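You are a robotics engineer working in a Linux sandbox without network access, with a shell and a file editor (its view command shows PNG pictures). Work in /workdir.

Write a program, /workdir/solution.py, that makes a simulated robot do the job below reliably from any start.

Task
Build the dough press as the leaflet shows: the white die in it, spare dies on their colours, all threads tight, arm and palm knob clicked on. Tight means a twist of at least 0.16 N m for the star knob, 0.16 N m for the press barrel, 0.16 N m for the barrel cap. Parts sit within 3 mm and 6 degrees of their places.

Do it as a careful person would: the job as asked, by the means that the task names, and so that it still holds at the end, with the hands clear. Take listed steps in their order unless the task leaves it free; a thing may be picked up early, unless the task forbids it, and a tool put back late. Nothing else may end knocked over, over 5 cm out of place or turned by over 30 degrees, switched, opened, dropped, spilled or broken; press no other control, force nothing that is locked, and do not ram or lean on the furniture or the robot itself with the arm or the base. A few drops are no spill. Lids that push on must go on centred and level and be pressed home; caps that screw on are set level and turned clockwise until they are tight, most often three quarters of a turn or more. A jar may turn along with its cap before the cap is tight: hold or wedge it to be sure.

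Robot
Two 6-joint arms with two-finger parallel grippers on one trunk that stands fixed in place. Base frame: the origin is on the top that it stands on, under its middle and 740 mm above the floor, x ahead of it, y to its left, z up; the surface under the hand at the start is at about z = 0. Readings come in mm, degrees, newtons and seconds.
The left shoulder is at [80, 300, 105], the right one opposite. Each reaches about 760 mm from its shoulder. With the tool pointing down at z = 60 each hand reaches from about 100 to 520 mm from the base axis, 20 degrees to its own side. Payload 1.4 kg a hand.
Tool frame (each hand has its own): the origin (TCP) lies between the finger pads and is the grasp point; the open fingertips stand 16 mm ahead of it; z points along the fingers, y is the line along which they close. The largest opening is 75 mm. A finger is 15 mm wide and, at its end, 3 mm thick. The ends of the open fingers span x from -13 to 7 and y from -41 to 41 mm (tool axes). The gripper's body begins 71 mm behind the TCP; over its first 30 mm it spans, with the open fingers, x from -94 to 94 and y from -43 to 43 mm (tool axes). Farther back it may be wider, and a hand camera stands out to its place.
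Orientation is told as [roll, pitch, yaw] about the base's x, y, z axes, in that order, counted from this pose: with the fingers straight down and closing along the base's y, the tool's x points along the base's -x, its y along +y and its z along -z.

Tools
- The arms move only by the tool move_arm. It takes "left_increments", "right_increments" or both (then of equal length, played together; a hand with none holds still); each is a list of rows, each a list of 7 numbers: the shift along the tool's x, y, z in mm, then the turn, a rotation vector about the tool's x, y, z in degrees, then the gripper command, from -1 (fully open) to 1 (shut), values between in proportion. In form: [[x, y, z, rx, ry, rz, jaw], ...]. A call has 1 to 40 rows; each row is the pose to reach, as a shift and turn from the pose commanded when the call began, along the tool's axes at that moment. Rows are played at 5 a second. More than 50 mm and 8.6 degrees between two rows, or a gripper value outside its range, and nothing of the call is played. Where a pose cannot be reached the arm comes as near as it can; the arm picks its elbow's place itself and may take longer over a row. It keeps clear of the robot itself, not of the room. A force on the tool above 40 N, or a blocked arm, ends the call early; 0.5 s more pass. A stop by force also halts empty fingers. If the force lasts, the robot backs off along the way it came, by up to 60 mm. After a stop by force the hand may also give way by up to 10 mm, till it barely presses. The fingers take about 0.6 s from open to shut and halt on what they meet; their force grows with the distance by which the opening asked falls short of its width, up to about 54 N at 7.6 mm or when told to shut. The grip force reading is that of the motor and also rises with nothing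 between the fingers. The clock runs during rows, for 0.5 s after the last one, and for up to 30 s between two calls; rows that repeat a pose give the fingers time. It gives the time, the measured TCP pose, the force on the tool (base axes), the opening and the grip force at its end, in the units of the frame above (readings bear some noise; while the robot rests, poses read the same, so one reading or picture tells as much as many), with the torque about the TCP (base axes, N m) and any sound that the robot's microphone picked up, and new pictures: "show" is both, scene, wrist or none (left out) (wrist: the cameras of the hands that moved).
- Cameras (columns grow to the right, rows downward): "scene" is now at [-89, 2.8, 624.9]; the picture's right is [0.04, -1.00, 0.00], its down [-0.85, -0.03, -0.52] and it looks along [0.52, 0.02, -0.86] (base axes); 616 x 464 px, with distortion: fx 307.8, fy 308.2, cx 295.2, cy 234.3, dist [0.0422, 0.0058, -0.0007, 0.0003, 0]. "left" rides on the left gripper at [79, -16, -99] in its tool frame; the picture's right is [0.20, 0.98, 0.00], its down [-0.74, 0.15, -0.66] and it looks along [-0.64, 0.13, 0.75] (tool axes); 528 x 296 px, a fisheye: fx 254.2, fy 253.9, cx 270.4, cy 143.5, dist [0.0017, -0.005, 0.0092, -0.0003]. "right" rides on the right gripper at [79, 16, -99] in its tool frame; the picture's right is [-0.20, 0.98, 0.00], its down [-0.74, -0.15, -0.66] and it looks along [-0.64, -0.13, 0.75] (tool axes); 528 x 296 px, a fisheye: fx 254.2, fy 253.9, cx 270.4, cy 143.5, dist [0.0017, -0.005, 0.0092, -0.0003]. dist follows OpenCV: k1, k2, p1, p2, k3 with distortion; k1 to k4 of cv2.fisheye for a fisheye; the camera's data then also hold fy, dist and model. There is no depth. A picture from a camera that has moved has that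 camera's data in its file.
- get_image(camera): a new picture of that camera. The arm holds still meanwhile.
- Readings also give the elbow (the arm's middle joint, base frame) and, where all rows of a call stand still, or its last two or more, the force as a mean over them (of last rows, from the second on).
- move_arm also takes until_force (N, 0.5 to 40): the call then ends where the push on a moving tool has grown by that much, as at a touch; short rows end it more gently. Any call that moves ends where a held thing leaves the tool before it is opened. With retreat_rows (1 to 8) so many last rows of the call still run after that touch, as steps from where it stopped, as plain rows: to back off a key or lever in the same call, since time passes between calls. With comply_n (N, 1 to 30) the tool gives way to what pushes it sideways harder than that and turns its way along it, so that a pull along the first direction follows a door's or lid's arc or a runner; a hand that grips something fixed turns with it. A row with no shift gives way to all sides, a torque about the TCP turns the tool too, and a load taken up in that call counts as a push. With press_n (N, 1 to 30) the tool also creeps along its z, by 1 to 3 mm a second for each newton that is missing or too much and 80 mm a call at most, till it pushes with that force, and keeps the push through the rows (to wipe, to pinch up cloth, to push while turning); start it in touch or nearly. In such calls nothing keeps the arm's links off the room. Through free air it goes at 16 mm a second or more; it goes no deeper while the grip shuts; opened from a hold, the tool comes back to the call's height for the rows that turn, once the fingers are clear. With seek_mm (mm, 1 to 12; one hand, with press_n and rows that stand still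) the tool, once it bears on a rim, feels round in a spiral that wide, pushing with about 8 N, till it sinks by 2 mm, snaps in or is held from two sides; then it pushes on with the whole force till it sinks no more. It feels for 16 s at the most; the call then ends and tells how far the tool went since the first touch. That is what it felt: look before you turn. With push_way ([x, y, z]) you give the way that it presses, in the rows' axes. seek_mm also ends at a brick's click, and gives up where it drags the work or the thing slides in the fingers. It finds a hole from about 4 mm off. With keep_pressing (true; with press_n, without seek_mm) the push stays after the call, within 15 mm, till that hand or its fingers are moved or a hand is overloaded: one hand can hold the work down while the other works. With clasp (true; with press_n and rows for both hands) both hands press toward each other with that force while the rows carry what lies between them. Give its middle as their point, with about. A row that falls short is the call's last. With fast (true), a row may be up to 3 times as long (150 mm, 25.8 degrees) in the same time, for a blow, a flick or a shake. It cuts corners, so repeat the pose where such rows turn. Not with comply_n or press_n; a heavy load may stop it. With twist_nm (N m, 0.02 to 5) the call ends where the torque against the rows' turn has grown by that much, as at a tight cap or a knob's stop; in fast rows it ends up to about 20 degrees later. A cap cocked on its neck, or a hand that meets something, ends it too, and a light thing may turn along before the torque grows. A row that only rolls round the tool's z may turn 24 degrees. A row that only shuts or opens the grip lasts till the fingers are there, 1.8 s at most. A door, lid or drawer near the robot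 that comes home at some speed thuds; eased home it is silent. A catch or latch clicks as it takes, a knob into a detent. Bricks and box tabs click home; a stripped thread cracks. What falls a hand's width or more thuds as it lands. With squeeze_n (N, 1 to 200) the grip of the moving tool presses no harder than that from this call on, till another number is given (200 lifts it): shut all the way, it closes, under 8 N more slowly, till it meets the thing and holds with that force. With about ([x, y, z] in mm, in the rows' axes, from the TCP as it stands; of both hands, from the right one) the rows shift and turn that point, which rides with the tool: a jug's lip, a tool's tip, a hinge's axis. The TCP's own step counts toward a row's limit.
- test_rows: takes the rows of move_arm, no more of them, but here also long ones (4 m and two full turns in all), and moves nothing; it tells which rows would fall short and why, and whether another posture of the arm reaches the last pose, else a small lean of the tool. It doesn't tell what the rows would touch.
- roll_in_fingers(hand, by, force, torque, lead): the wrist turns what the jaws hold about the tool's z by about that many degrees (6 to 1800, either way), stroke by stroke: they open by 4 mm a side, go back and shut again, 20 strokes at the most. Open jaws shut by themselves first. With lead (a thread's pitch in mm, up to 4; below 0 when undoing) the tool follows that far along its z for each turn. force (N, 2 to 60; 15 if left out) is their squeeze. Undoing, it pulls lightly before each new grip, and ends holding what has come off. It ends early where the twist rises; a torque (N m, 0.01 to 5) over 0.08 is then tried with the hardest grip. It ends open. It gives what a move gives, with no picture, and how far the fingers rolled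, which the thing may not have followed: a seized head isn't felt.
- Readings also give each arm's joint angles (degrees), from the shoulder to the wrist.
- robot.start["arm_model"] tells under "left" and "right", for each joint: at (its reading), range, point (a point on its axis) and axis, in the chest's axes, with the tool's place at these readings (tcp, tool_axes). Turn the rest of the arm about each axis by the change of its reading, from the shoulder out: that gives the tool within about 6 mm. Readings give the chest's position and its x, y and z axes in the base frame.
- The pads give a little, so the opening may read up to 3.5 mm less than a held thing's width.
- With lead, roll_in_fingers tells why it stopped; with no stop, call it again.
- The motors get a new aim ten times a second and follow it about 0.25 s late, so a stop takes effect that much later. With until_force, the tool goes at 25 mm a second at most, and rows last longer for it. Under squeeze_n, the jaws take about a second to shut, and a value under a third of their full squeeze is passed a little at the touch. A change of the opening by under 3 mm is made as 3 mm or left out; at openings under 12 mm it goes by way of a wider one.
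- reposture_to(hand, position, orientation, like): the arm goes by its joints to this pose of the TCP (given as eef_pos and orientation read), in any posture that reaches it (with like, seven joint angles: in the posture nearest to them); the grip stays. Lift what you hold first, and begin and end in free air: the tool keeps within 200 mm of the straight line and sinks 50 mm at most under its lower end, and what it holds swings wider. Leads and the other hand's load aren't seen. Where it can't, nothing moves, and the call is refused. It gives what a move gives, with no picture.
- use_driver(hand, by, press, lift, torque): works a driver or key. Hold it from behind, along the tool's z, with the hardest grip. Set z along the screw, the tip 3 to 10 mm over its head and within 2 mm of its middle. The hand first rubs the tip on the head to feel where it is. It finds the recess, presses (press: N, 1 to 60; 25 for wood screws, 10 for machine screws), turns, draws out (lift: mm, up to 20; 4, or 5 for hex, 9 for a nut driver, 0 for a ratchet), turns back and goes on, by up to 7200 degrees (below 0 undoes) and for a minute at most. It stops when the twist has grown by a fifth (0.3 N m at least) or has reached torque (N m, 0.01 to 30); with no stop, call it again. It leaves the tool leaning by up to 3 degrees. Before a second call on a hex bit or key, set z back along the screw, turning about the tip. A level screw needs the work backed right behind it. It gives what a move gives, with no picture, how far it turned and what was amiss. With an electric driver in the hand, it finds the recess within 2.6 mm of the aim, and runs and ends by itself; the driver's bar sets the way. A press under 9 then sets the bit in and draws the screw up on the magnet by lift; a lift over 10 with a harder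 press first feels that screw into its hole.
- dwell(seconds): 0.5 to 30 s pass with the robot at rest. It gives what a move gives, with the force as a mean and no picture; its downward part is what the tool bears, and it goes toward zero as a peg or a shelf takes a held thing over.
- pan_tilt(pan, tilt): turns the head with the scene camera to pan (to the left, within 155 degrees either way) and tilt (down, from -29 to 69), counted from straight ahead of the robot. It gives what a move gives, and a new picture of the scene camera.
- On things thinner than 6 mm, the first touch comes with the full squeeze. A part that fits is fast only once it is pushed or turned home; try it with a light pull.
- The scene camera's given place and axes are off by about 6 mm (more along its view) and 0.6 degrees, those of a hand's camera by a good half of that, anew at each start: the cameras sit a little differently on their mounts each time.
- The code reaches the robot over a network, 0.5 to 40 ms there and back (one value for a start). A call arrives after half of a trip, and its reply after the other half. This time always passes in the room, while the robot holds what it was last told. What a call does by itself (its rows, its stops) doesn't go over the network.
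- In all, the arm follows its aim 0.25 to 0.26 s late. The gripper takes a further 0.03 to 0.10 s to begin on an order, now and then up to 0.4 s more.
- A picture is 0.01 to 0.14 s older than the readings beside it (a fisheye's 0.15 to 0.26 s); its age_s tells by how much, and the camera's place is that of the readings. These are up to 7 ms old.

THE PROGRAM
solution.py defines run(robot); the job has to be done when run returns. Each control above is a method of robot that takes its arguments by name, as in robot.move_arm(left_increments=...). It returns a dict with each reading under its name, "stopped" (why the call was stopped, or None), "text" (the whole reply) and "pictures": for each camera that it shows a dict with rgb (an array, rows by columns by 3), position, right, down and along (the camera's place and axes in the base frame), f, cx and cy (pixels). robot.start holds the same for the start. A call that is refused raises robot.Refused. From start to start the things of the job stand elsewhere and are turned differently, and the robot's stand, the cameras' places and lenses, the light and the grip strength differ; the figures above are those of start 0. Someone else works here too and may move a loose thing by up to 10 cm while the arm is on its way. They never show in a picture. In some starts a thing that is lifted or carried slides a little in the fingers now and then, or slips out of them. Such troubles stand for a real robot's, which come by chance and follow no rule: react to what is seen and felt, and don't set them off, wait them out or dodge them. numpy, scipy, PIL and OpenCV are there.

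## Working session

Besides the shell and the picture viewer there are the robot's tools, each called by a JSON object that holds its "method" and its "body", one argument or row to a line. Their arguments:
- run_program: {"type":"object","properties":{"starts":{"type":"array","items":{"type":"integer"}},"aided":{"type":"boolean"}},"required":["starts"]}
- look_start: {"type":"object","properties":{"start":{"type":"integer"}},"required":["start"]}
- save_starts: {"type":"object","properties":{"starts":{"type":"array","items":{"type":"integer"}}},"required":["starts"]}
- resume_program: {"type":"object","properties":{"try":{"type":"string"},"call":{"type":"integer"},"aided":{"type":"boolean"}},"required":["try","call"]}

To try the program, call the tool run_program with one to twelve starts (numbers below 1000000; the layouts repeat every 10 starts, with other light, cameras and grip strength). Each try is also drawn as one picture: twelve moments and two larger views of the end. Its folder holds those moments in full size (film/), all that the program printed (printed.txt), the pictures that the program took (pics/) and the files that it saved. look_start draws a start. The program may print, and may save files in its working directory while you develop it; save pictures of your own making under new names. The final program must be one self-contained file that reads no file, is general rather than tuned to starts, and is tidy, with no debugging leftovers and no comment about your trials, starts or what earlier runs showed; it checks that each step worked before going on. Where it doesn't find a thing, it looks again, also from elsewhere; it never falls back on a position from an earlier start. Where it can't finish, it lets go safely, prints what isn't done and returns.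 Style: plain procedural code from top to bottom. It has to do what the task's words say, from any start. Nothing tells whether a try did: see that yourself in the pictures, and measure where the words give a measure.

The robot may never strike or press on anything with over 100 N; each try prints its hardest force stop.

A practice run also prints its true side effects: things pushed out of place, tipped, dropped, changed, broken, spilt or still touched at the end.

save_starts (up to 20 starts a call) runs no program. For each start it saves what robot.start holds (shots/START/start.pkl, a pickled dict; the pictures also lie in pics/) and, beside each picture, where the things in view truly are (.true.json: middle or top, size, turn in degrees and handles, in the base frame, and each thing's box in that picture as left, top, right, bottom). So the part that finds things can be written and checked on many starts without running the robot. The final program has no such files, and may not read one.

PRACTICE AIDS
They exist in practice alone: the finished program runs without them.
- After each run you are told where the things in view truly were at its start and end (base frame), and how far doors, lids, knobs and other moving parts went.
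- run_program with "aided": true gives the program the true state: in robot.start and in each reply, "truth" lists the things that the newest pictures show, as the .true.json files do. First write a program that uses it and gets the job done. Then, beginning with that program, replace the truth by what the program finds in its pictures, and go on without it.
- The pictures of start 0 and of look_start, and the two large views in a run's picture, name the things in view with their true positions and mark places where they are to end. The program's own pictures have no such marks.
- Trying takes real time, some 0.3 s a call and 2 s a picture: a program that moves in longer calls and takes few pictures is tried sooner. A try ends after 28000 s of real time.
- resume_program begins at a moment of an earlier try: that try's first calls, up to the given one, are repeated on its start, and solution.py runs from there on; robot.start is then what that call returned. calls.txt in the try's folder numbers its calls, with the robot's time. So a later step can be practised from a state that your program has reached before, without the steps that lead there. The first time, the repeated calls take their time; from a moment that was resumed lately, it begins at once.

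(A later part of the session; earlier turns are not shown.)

View /workdir/pics/m0.png

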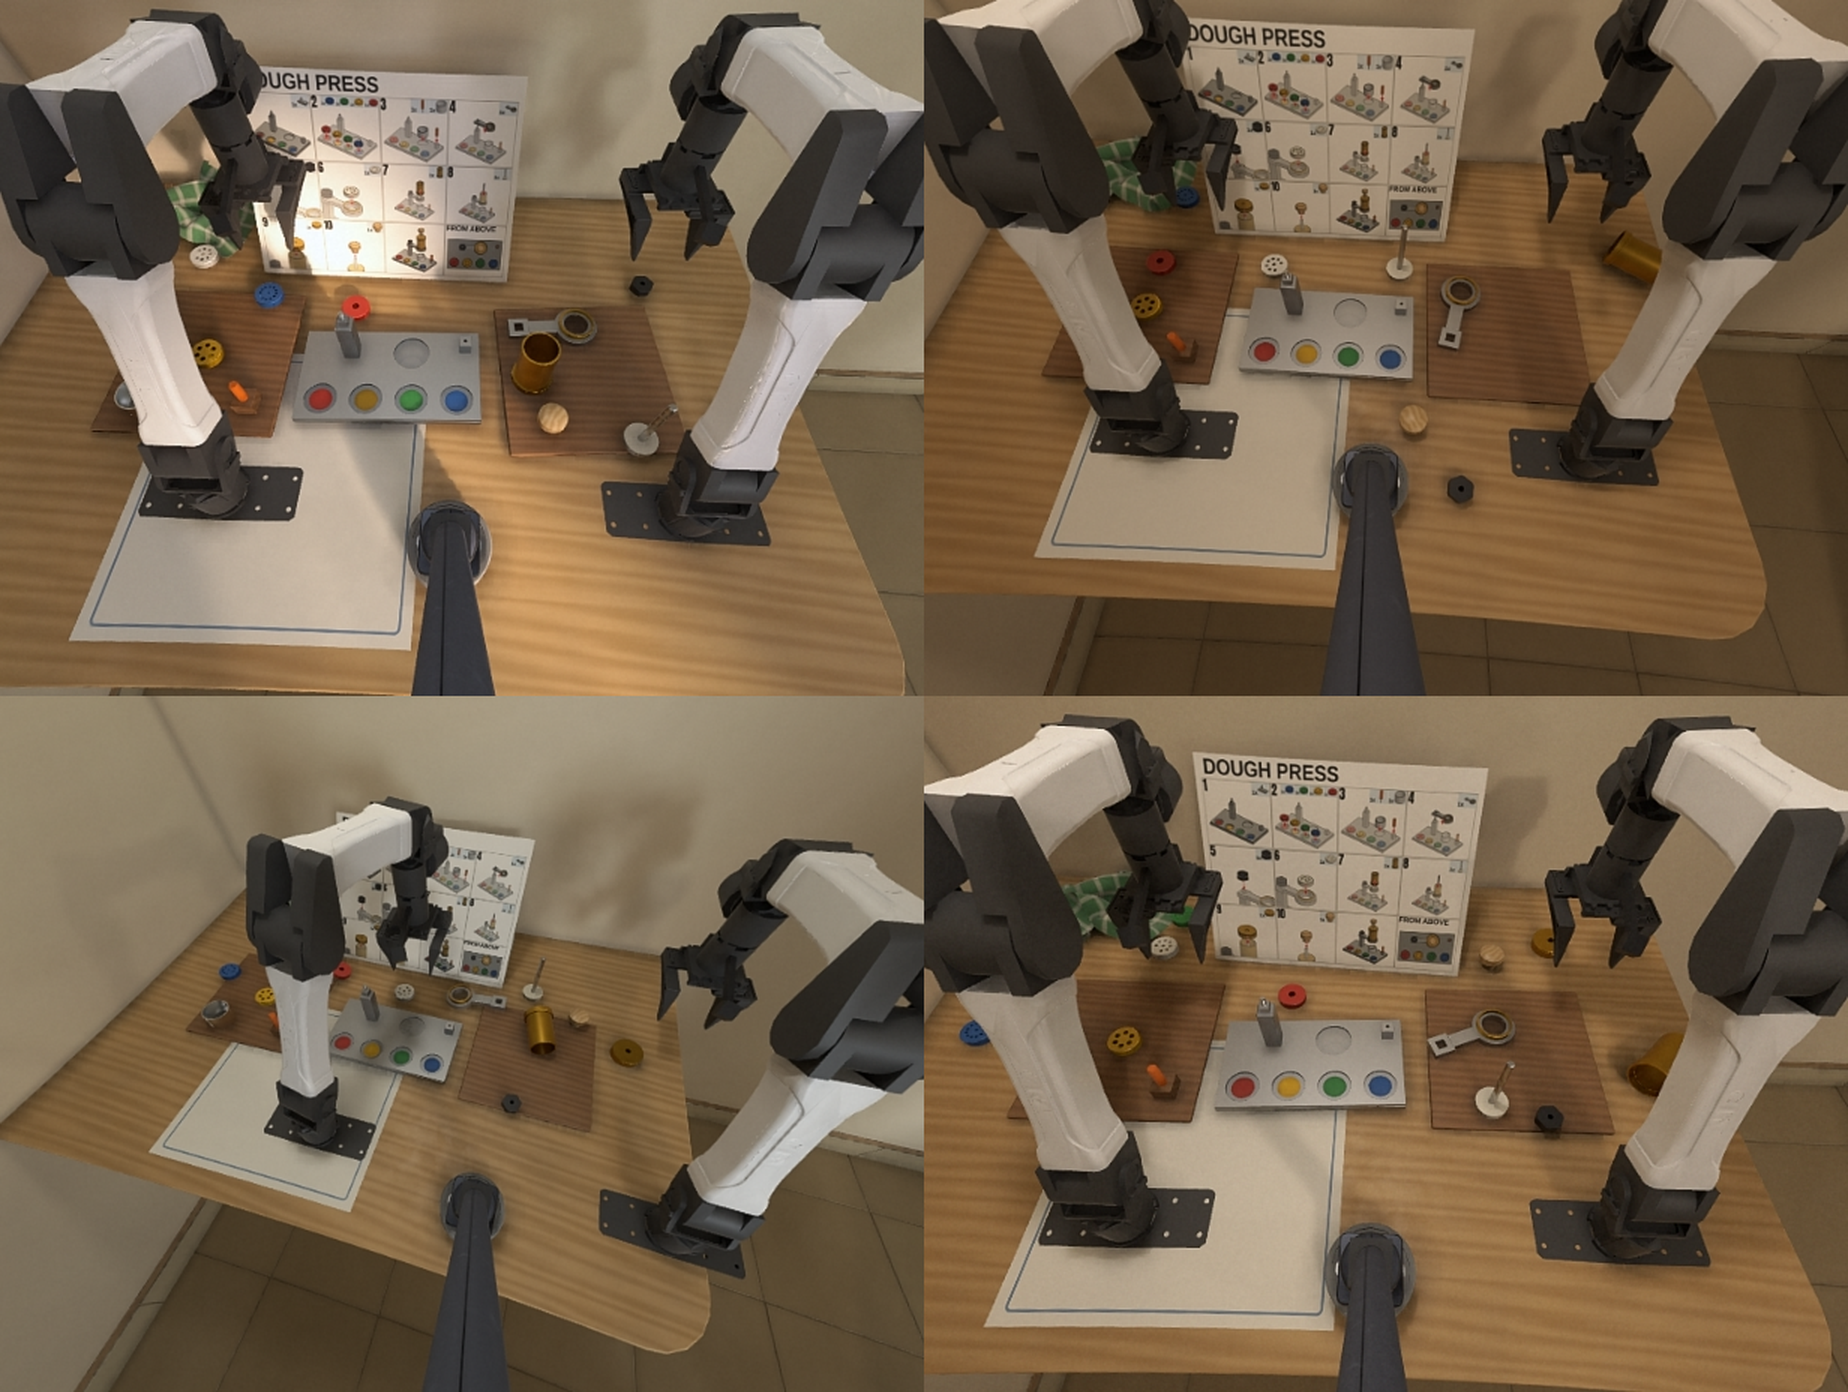

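View /workdir/pics/m1.png

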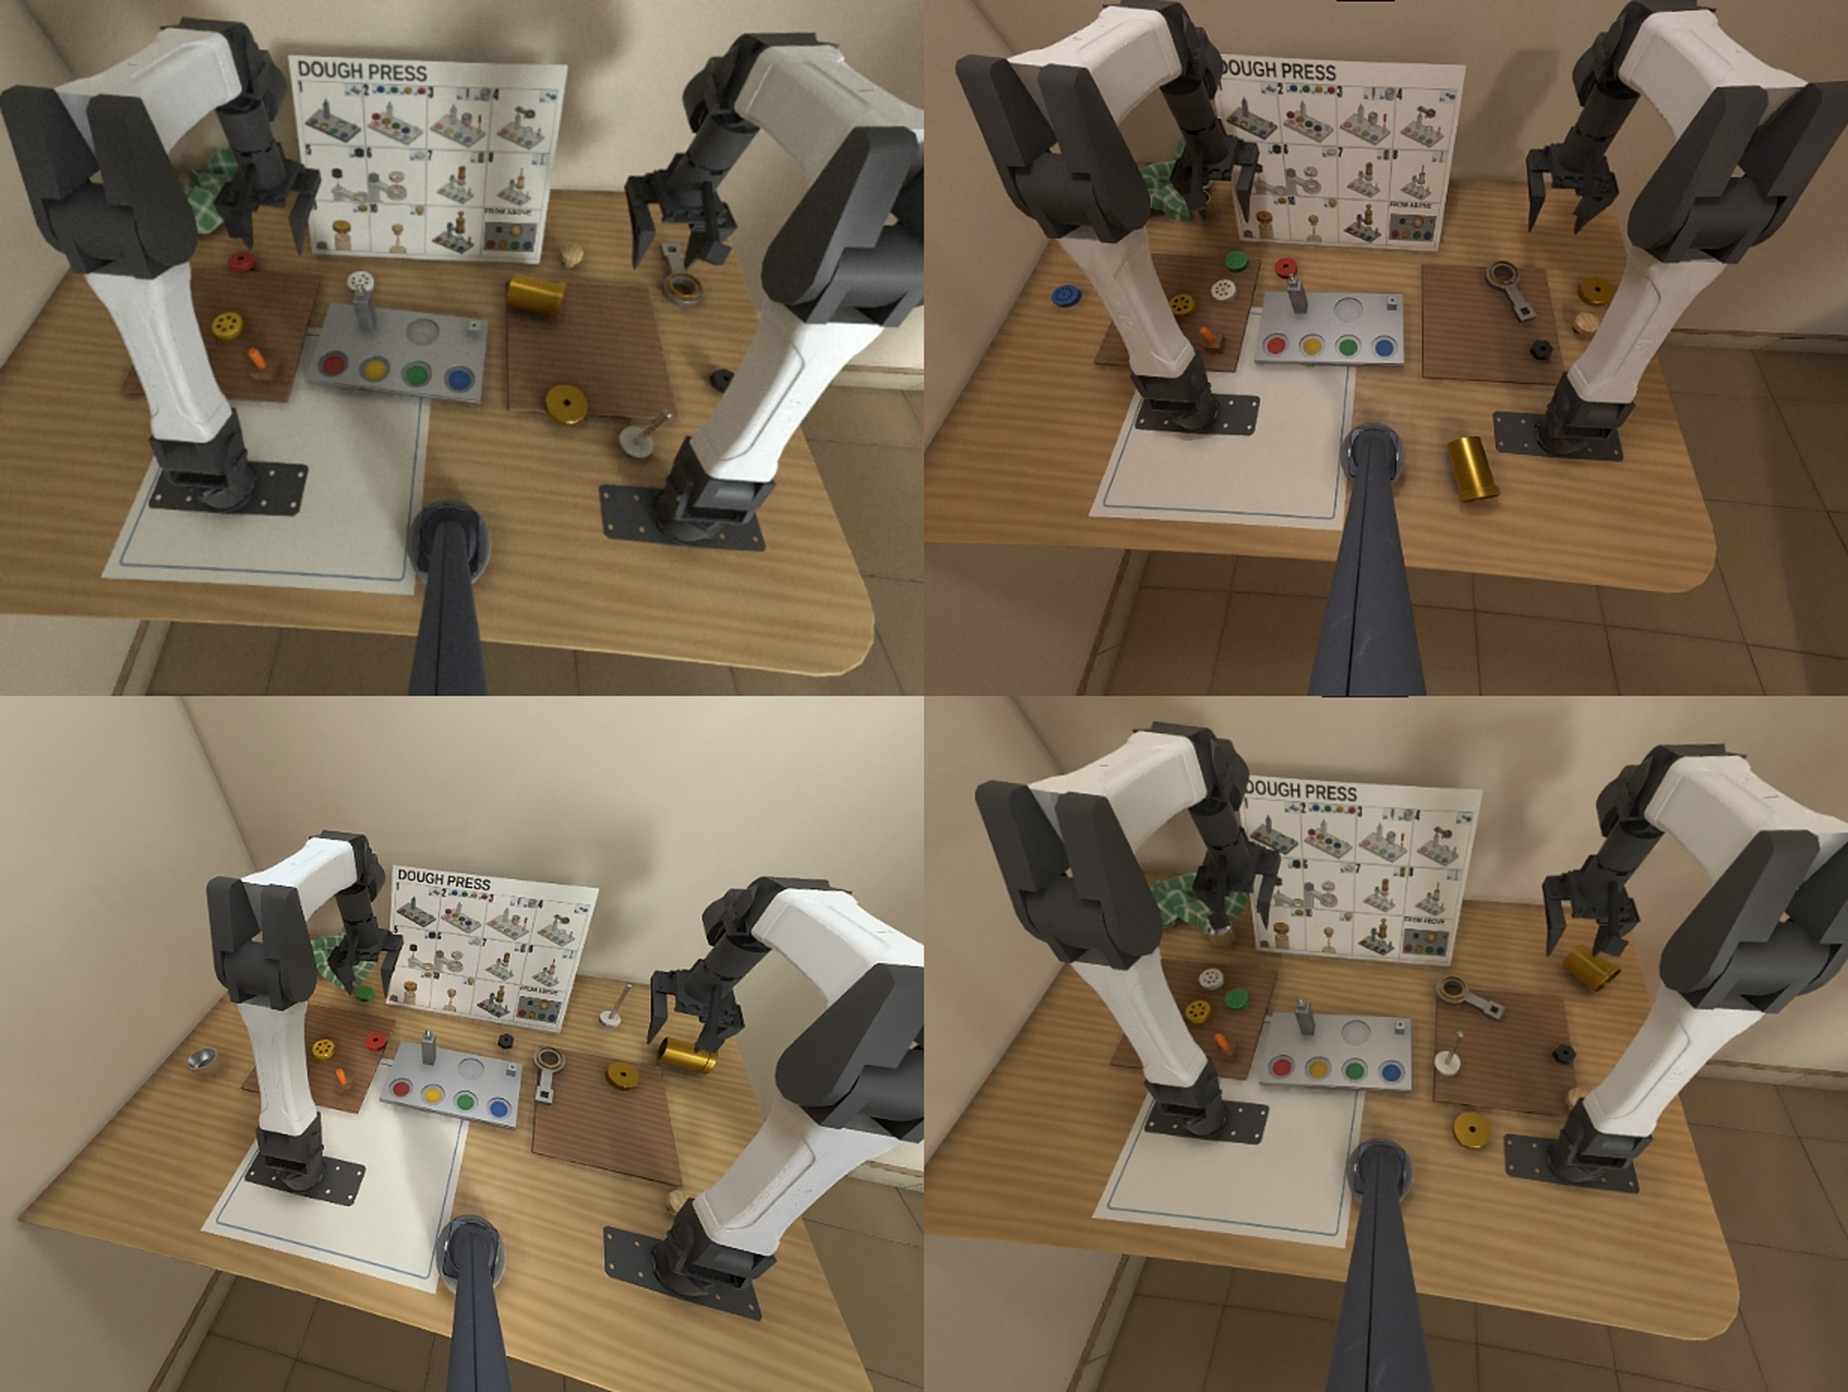

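View /workdir/pics/m2.png

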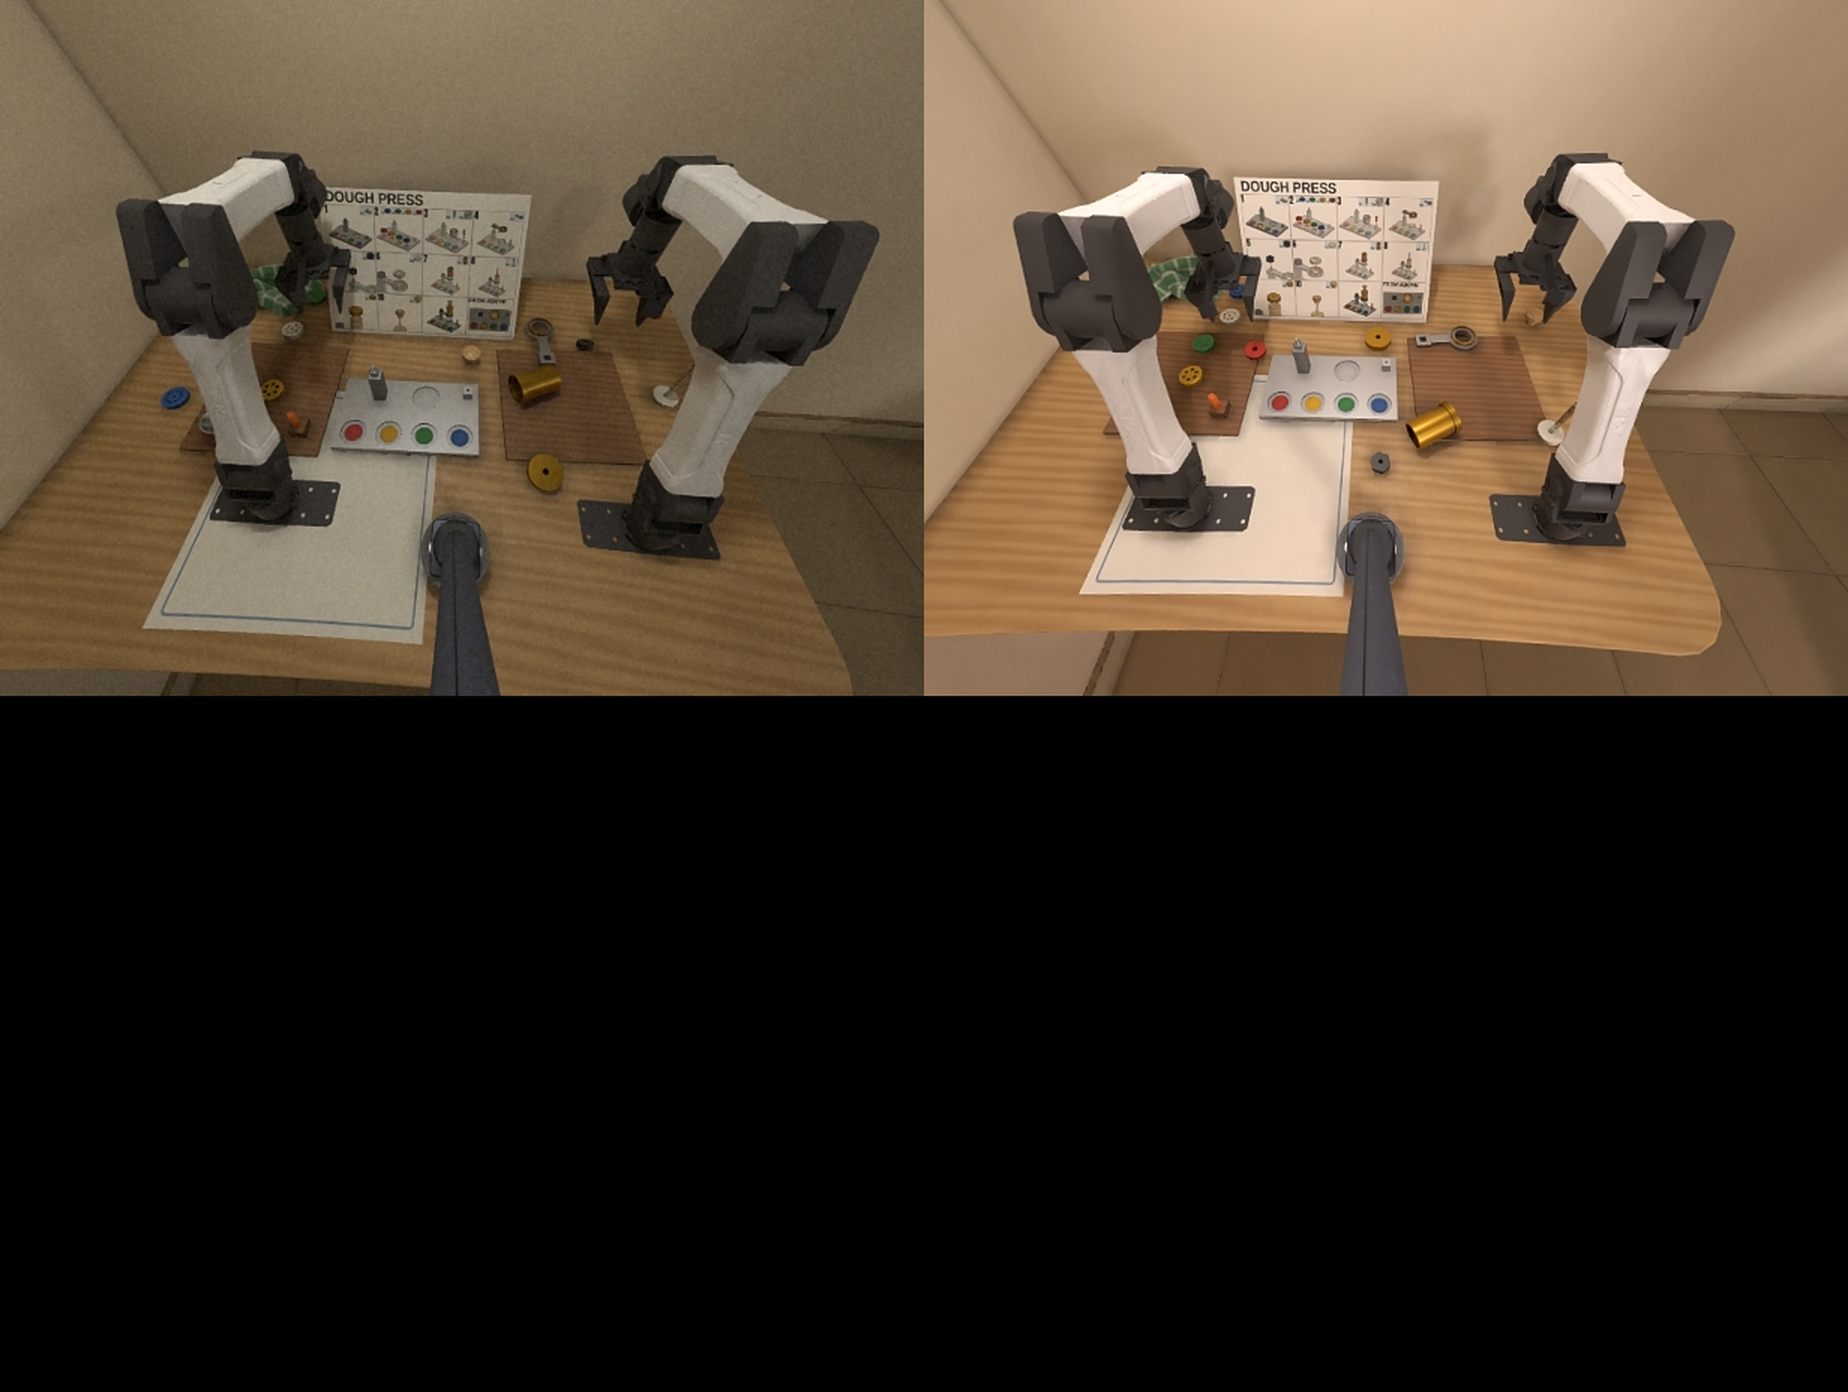

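```bash
cd /workdir; mkdir -p dev; cat > dev/base.py <<'E'
import time, pickle
import numpy as np
import cv2
from scipy.spatial.transform import Rotation as Rot
from scipy.optimize import least_squares

DOWN = np.diag([-1.0, 1.0, -1.0])
S = {}

def rot(axis, deg):
    a = np.asarray(axis, float)
    return cv2.Rodrigues(a / np.linalg.norm(a) * np.radians(deg))[0]

def pose(p, R):
    T = np.eye(4); T[:3, :3] = R; T[:3, 3] = p
    return T

def rpy(r, p, y):
    return Rot.from_euler('xyz', [r, p, y], degrees=True).as_matrix() @ DOWN

def to_rpy(R):
    return Rot.from_matrix(R @ DOWN).as_euler('xyz', degrees=True)

def read_pose(r, h):
    return pose(r[h + '_eef_pos'], rpy(*r[h + '_orientation']))

def rows_to(A, B, jaw, step=30, turn=7):
    d = A[:3, :3].T @ (B[:3, 3] - A[:3, 3])
    w = Rot.from_matrix(A[:3, :3].T @ B[:3, :3]).as_rotvec(degrees=True)
    n = int(max(1, np.ceil(np.linalg.norm(d) / step), np.ceil(np.linalg.norm(w) / turn)))
    return [[*map(float, d * k / n), *map(float, w * k / n), jaw] for k in range(1, n + 1)]

def init(robot):
    S['robot'] = robot; S['r'] = robot.start; S['log'] = []
    S['jaw'] = {'left': -1.0, 'right': -1.0}

def call(name, **kw):
    t = time.time()
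    r = getattr(S['robot'], name)(**kw)
    S['log'].append((name, kw, r, time.time() - t))
    if 'left_eef_pos' in r: S['r'] = r
    return r

def go(h, p, R, show='none', step=30, turn=7, hold=0, **kw):
    rows = rows_to(read_pose(S['r'], h), pose(p, R), S['jaw'][h], step, turn)
    rows += [rows[-1]] * hold
    r = call('move_arm', **{h + '_increments': rows}, show=show, **kw)
    print(h, 'want', np.round(p, 1), np.round(to_rpy(R), 1), 'got', r[h + '_eef_pos'], r[h + '_orientation'], r[h + '_joint angles'], 'F', r[h + '_wrist_force'], r['stopped'])
    return r

def dump():
    pickle.dump(S['log'], open('log.pkl', 'wb'))
E
cat > dev/e1.py <<'E'
def run(robot):
    init(robot)
    print([k for k in robot.start], dir(robot))
    r = go('right', [300, -250, 200], rpy(0, -30, 0))
    print(r['text'])
    go('left', [300, 350, 200], rpy(0, -30, 0))
    r = call('get_image', camera='scene')
    print(r['text'], r.keys())
    for z, x in ((250, 470), (170, 440), (110, 420)):
        for y in (-60, 40):
            go('right', [x, y, z], rpy(0, -30, 10), show='wrist')
    go('right', [300, -250, 200], rpy(0, -30, 0))
    for z, x in ((250, 470), (170, 440), (110, 420)):
        for y in (240, 140):
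            go('left', [x, y, z], rpy(0, -30, -10), show='wrist')
    print([(l[0], round(l[3], 2)) for l in S['log']])
    dump()
E
cat dev/base.py dev/e1.py > solution.py
```

```text
(no output)
```

{"method": "run_program", "body": {
  "starts": [3],
  "aided": true
}}

```text
start 3: the program ran to its end; ended at 24 s after 16 calls; force stops 0; side effects: none; picture: runs/003_start3/film.png
truly, at the start (base frame, mm): dough press stand middle [283.0, 92.0, 60.0], turned -88.0 degrees; green press die middle [593.0, 360.0, 7.0], turned -98.0 degrees; white press die middle [513.0, 376.0, 6.0], turned -136.0 degrees; red press die middle [412.0, 139.0, 6.0], turned -67.0 degrees; blue press die middle [325.0, 604.0, 6.0], turned 25.0 degrees; yellow press die middle [310.0, 379.0, 14.0], turned -180.0 degrees; steel drip cup middle [309.0, 470.0, 25.0], turned 27.0 degrees; cleaning pin middle [233.0, 297.0, 39.0], turned -180.0 degrees; press plunger middle [222.0, -165.0, 66.0], turned -56.0 degrees; press arm middle [337.0, -149.0, 18.0], turned -67.0 degrees; star knob middle [198.0, -239.0, 18.0], turned -86.0 degrees; press barrel middle [286.0, -414.0, 29.0], turned 22.0 degrees; barrel cap middle [544.0, -305.0, 8.0], turned -142.0 degrees; palm knob middle [497.0, -195.0, 17.0], turned 1.0 degrees; die board middle [310.0, 379.0, 15.0], turned -90.0 degrees; press parts board middle [310.0, -206.0, 4.0], turned -90.0 degrees
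truly, at the end (base frame, mm): dough press stand middle [283.0, 92.0, 60.0], turned -88.0 degrees; green press die middle [593.0, 360.0, 7.0], turned -98.0 degrees; white press die middle [513.0, 376.0, 6.0], turned -136.0 degrees; red press die middle [412.0, 139.0, 6.0], turned -67.0 degrees; yellow press die middle [310.0, 379.0, 14.0], turned -180.0 degrees; steel drip cup middle [309.0, 470.0, 25.0], turned 27.0 degrees; cleaning pin middle [233.0, 297.0, 39.0], turned -180.0 degrees; press plunger middle [222.0, -165.0, 66.0], turned -56.0 degrees; press arm middle [337.0, -149.0, 18.0], turned -67.0 degrees; star knob middle [198.0, -239.0, 18.0], turned -86.0 degrees; press barrel middle [286.0, -414.0, 29.0], turned 22.0 degrees; barrel cap middle [544.0, -305.0, 8.0], turned -142.0 degrees; palm knob middle [497.0, -195.0, 17.0], turned 1.0 degrees; dough press leaflet middle [575.0, 66.0, 133.0], turned -94.0 degrees; press parts board middle [310.0, -206.0, 4.0], turned -90.0 degrees; die board middle [310.0, 379.0, 15.0], turned -90.0 degrees
96.6, 350.8, 202.4] [0.4, -29.0, 1.5] [-13.9, -20.7, 0.0, 105.4, 66.8, 84.4, -10.9] F [1.1, -0.7, 4.5] None
taken dict_keys(['stopped', 'text', 'taken', 'truth', 'pictures'])
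right want [470 -60 250] [  0. -30.  10.] got [465.2, -76.9, 248.2] [1.1, -32.2, 8.8] [30.9, 38.4, 0.0, 24.8, 86.2, 100.6, 18.9] F [-5.5, -4.9, -4.5] None
right want [470  40 250] [  0. -30.  10.] got [460.9, -74.8, 247.0] [0.7, -31.5, 9.0] [31.5, 39.4, 0.0, 22.9, 88.0, 100.9, 19.4] F [-6.0, -4.2, -4.3] None
right want [440 -60 170] [  0. -30.  10.] got [433.5, -65.5, 152.3] [-2.1, -25.7, 11.5] [34.5, 26.1, 0.0, 66.8, 63.9, 101.8, 21.1] F [6.3, 4.7, 2.4] None
right want [440  40 170] [  0. -30.  10.] got [452.5, 52.0, 198.9] [4.7, -36.3, 8.0] [44.8, 49.7, 0.0, 19.1, 78.2, 106.8, 30.2] F [-1.4, -1.5, -1.4] None
right want [420 -60 110] [  0. -30.  10.] got [403.5, -76.0, 92.3] [-4.9, -25.0, 9.8] [36.8, 20.4, 0.0, 88.4, 50.8, 105.5, 25.3] F [4.4, 4.8, 0.9] None
right want [420  40 110] [  0. -30.  10.] got [423.5, 46.3, 132.2] [3.6, -33.3, 10.1] [46.3, 33.2, 0.0, 63.0, 53.9, 105.9, 30.9] F [-4.1, -5.8, -4.0] None
right want [ 300 -250  200] [  0. -30.   0.] got [302.9, -244.5, 207.2] [-1.2, -31.4, -1.7] [17.3, -20.2, 0.0, 104.7, 65.9, 100.9, 16.4] F [2.6, 1.6, 3.7] None
left want [470 240 250] [ -0. -30. -10.] got [472.4, 240.1, 252.3] [0.0, -32.7, -11.3] [7.8, 18.5, 0.0, 56.0, 72.8, 88.0, -3.0] F [-6.2, 1.8, -6.6] None
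left want [470 140 250] [ -0. -30. -10.] got [469.6, 138.4, 252.6] [-0.5, -29.4, -10.3] [22.5, 33.7, 0.0, 30.9, 86.5, 95.4, 10.6] F [-8.2, 4.4, -7.4] None
left want [440 240 170] [ -0. -30. -10.] got [437.0, 241.1, 161.6] [1.0, -26.6, -8.3] [9.4, 9.3, 0.0, 87.5, 56.6, 91.5, 1.0] F [7.7, -1.6, 4.6] None
left want [440 140 170] [ -0. -30. -10.] got [429.2, 142.2, 174.6] [-0.4, -30.8, -12.4] [24.4, 10.5, 0.0, 84.2, 54.9, 95.7, 10.3] F [-6.2, 2.5, -4.7] None
left want [420 240 110] [ -0. -30. -10.] got [420.7, 238.0, 108.6] [0.5, -28.6, -7.1] [10.3, 4.1, 0.0, 105.9, 41.4, 92.0, 2.8] F [5.6, -1.1, 1.3] None
left want [420 140 110] [ -0. -30. -10.] got [415.6, 143.1, 111.8] [-0.5, -31.4, -12.7] [25.2, 6.8, 0.0, 103.0, 39.2, 96.0, 10.7] F [-6.6, 4.1, -2.3] None
[('move_arm', 1.52), ('move_arm', 1.19), ('get_image', 1.15), ('move_arm', 3.53), ('move_arm', 1.42), ('move_arm', 1.91), ('move_arm', 2.19), ('move_arm', 3.05), ('move_arm', 2.45), ('move_arm', 2.31), ('move_arm', 3.22), ('move_arm', 2.59), ('move_arm', 2.36), ('move_arm', 2.29), ('move_arm', 2.23), ('move_arm', 2.05)]
```

```bash
cd /workdir; ls runs/003_start3 runs/003_start3/pics | head -60; head -c 2500 runs/003_start3/printed.txt; cat runs/003_start3/calls.txt | cut -c1-200 | head -5; cat > dev/mont.py <<'E'
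import sys, cv2, numpy as np
def mont(ims, out, cols=2, scale=1.0, flip=False, labels=None):
    a=[]
    for k,i in enumerate(ims):
        lab=None
        if isinstance(i,str): lab=i.split('/')[-1][:-4]; i=cv2.imread(i)
        if labels: lab=labels[k]
        if flip and i.shape[0]<400: i=i[::-1,::-1]
        i=cv2.resize(np.ascontiguousarray(i),None,fx=scale,fy=scale,interpolation=cv2.INTER_CUBIC if scale>1 else cv2.INTER_AREA)
        if lab: cv2.putText(i,lab,(3,14),0,0.5,(255,0,255),1)
        a.append(i)
    H=max(i.shape[0] for i in a);W=max(i.shape[1] for i in a)
    a=[np.pad(i,((0,H-i.shape[0]),(0,W-i.shape[1]),(0,0))) for i in a]
    while len(a)%cols:a.append(a[0]*0)
    cv2.imwrite(out,np.vstack([np.hstack(a[k:k+cols]) for k in range(0,len(a),cols)]))
if __name__=='__main__':
    mont(sys.argv[5:],sys.argv[1],int(sys.argv[2]),float(sys.argv[3]),int(sys.argv[4]))
E
python3 dev/mont.py pics/a.png 3 1 1 runs/003_start3/pics/0*[1-9]_right.png runs/003_start3/pics/01*_left.png
```

```text
runs/003_start3:
calls.txt
film
film.png
log.pkl
pics
printed.txt
solution.py

runs/003_start3/pics:
000_left.json
000_left.png
000_right.json
000_right.png
000_scene.json
000_scene.png
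003_scene.json
003_scene.png
004_right.json
004_right.png
005_right.json
005_right.png
006_right.json
006_right.png
007_right.json
007_right.png
009_right.json
009_right.png
010_right.json
010_right.png
013_left.json
013_left.png
014_left.json
014_left.png
015_left.json
015_left.png
017_left.json
017_left.png
018_left.json
018_left.png
019_left.json
019_left.png
['stopped', 'text', 'time', 'left_eef_pos', 'left_orientation', 'left_wrist_force', 'left_wrist_torque', 'left_opening', 'left_grip_force', 'left_joint angles', 'left_elbow', 'right_eef_pos', 'right_orientation', 'right_wrist_force', 'right_wrist_torque', 'right_opening', 'right_grip_force', 'right_joint angles', 'right_elbow', 'chest position', 'chest axes', 'head pan, tilt', 'truth', 'pictures', 'arm_model'] ['Refused', '__class__', '__delattr__', '__dict__', '__dir__', '__doc__', '__eq__', '__firstlineno__', '__format__', '__ge__', '__getattr__', '__getattribute__', '__getstate__', '__gt__', '__hash__', '__init__', '__init_subclass__', '__le__', '__lt__', '__module__', '__ne__', '__new__', '__reduce__', '__reduce_ex__', '__repr__', '__setattr__', '__sizeof__', '__static_attributes__', '__str__', '__subclasshook__', '__weakref__', '_answer', '_n', 'start']
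right want [ 300 -250  200] [  0. -30.   0.] got [295.5, -248.3, 203.3] [0.7, -29.1, 1.1] [14.2, -20.9, 0.0, 105.4, 67.0, 95.6, 11.5] F [0.6, -1.7, 4.6] None
time: 1.5
left_eef_pos: [397.6, 293.3, 117.6]
left_orientation: [-0.8, 0.1, 0.3]
left_wrist_force: [-0.2, -1.3, 0.1]
left_wrist_torque: [0.01, 0.02, -0.01]
left_opening: 75.0
left_grip_force: 0.2
left_joint angles: [0.6, 24.7, 0.0, 76.1, 79.3, 89.2, 0.9]
left_elbow: [190.0, 299.0, 345.0]
right_eef_pos: [295.5, -248.3, 203.3]
right_orientation: [0.7, -29.1, 1.1]
right_wrist_force: [0.6, -1.7, 4.6]
right_wrist_torque: [0.05, 0.06, 0.07]
right_opening: 75.0
right_grip_force: 0.1
right_joint angles: [14.2, -20.9, 0.0, 105.4, 67.0, 95.6, 11.5]
right_elbow: [-12.0, -318.1, 352.0]
right joints allow a turn about the tool's z of: [110.0, -140.0]
chest position: [0.2, 0.1, 105.2]
chest axes: [[1.0, 0.0, 0.0], [0.0, 1.0, 0.0], [0.0, 0.0, 1.0]]
head pan, tilt: [1.2, 57.4]
left want [300 350 200] [  0. -30.   0.] got [296.6, 350.8, 202.4] [0.4, -29.0, 1.5] [-13.9, -20.7, 0.0, 105.4, 66.8, 84.4, -10.9] F [1.1, -0.7, 4.5] None
taken dict_keys(['stopped', 'text', 'taken', 'truth', 'pictures'])
right want [470 -60 250] [  0. -30.  10.] got [465.2, -76.9, 248.2] [1.1, -32.2, 8.8] [30.9, 38.4, 0.0, 24.8, 86.2, 100.6, 18.9] F [-5.5, -4.9, -4.5] None
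right want [470  40 250] [  0. -30.  10.] got [460.9, -74.8, 247.0] [0.7, -31.5, 9.0] [31.5, 39.4, 0.0, 22.9, 88.0, 100.9, 19.4] F [-6.0, -4.2, -4.3] None
right want [440 -60 170] [  0. -30.  10.] got [433.5, -65.5, 152.3] [-2.1, -25.7, 11.5] [34.5, 26.1, 0.0, 66.8, 63.9, 101.8, 21.1] F [6.3, 4.7, 2.4] None
right want [41 1.5 s move_arm
2 3.1 s move_arm
3 3.1 s get_image
4 5.5 s move_arm
5 6.2 s move_arm
```

View /workdir/pics/a.png

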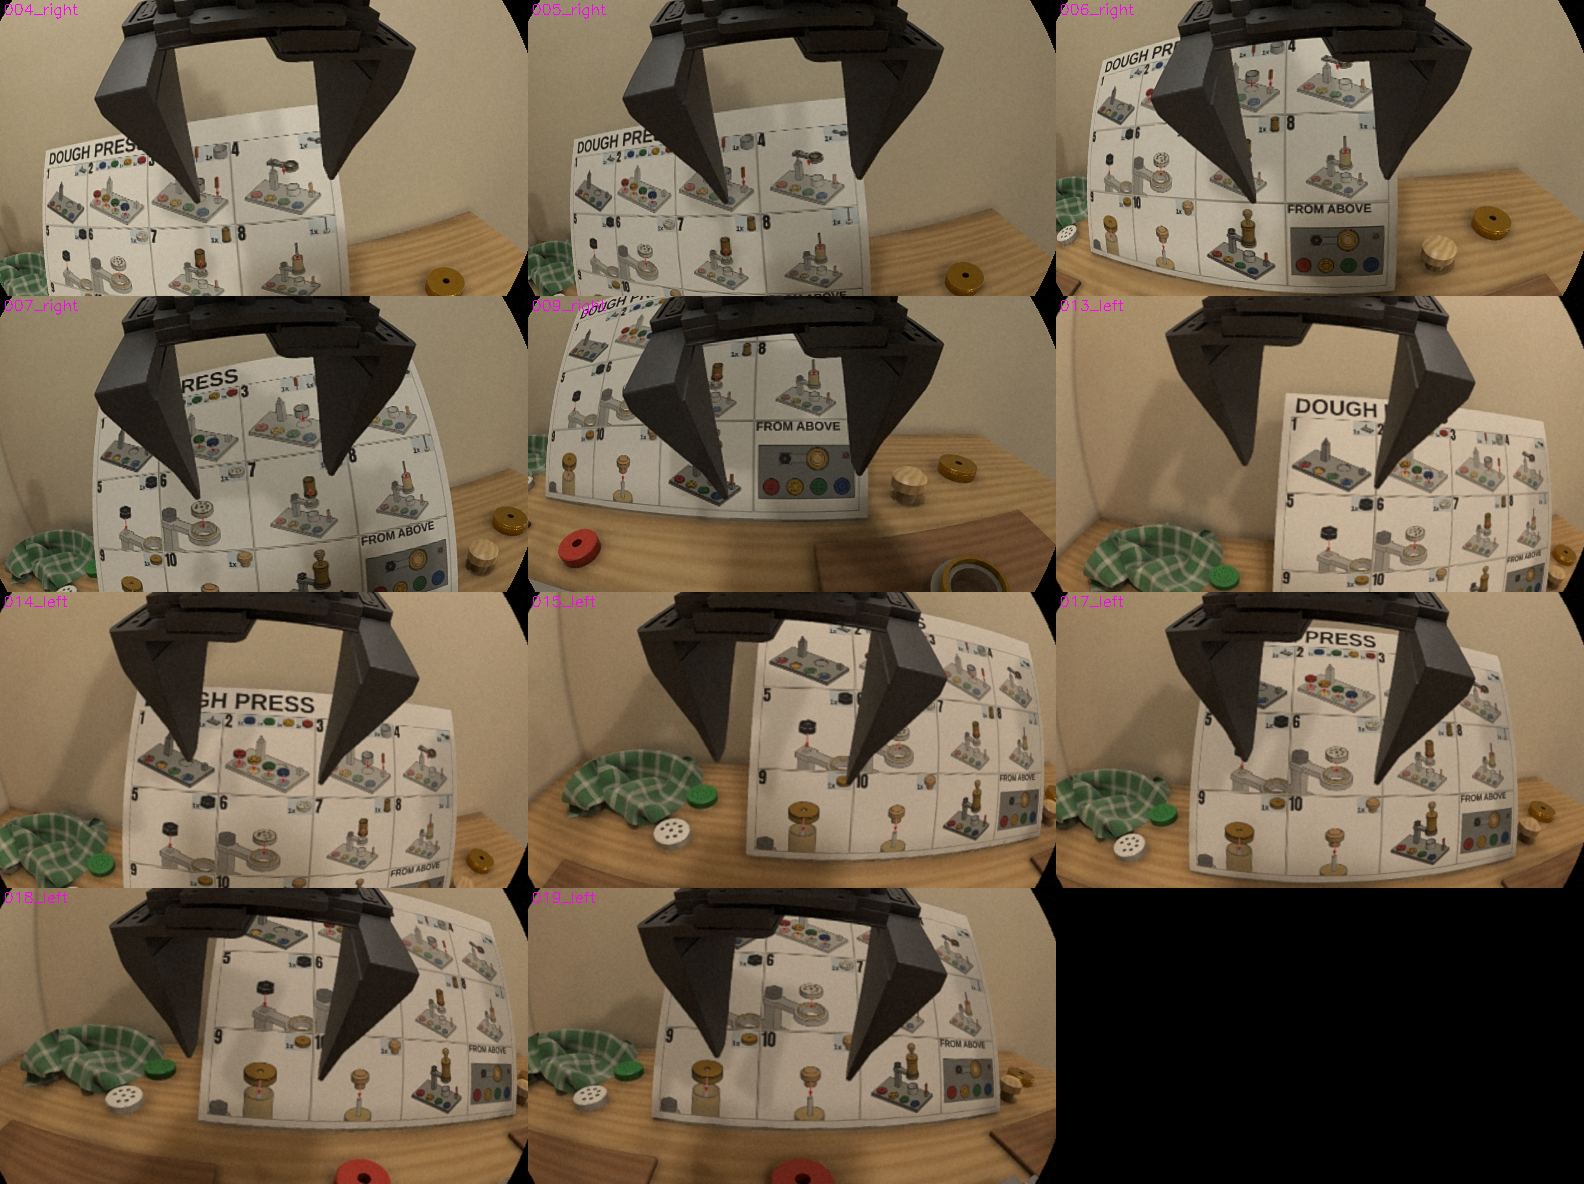

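```bash
cd /workdir; python3 -c "
import cv2,sys
sys.path.insert(0,'dev')
from mont import mont
def c(n,x,y,w=130,h=100):
    i=cv2.imread(f'runs/003_start3/pics/{n}.png')[::-1,::-1]
    return cv2.convertScaleAbs(i[y:y+h,x:x+w],alpha=1.4)
mont([c('007_right',225,70),c('004_right',215,130),c('019_left',210,55),c('007_right',250,155),c('006_right',220,110),c('006_right',120,190),c('018_left',200,135),c('019_left',220,140),c('009_right',220,120)],'pics/a.png',3,4)
"
```

```text
(no output)
```

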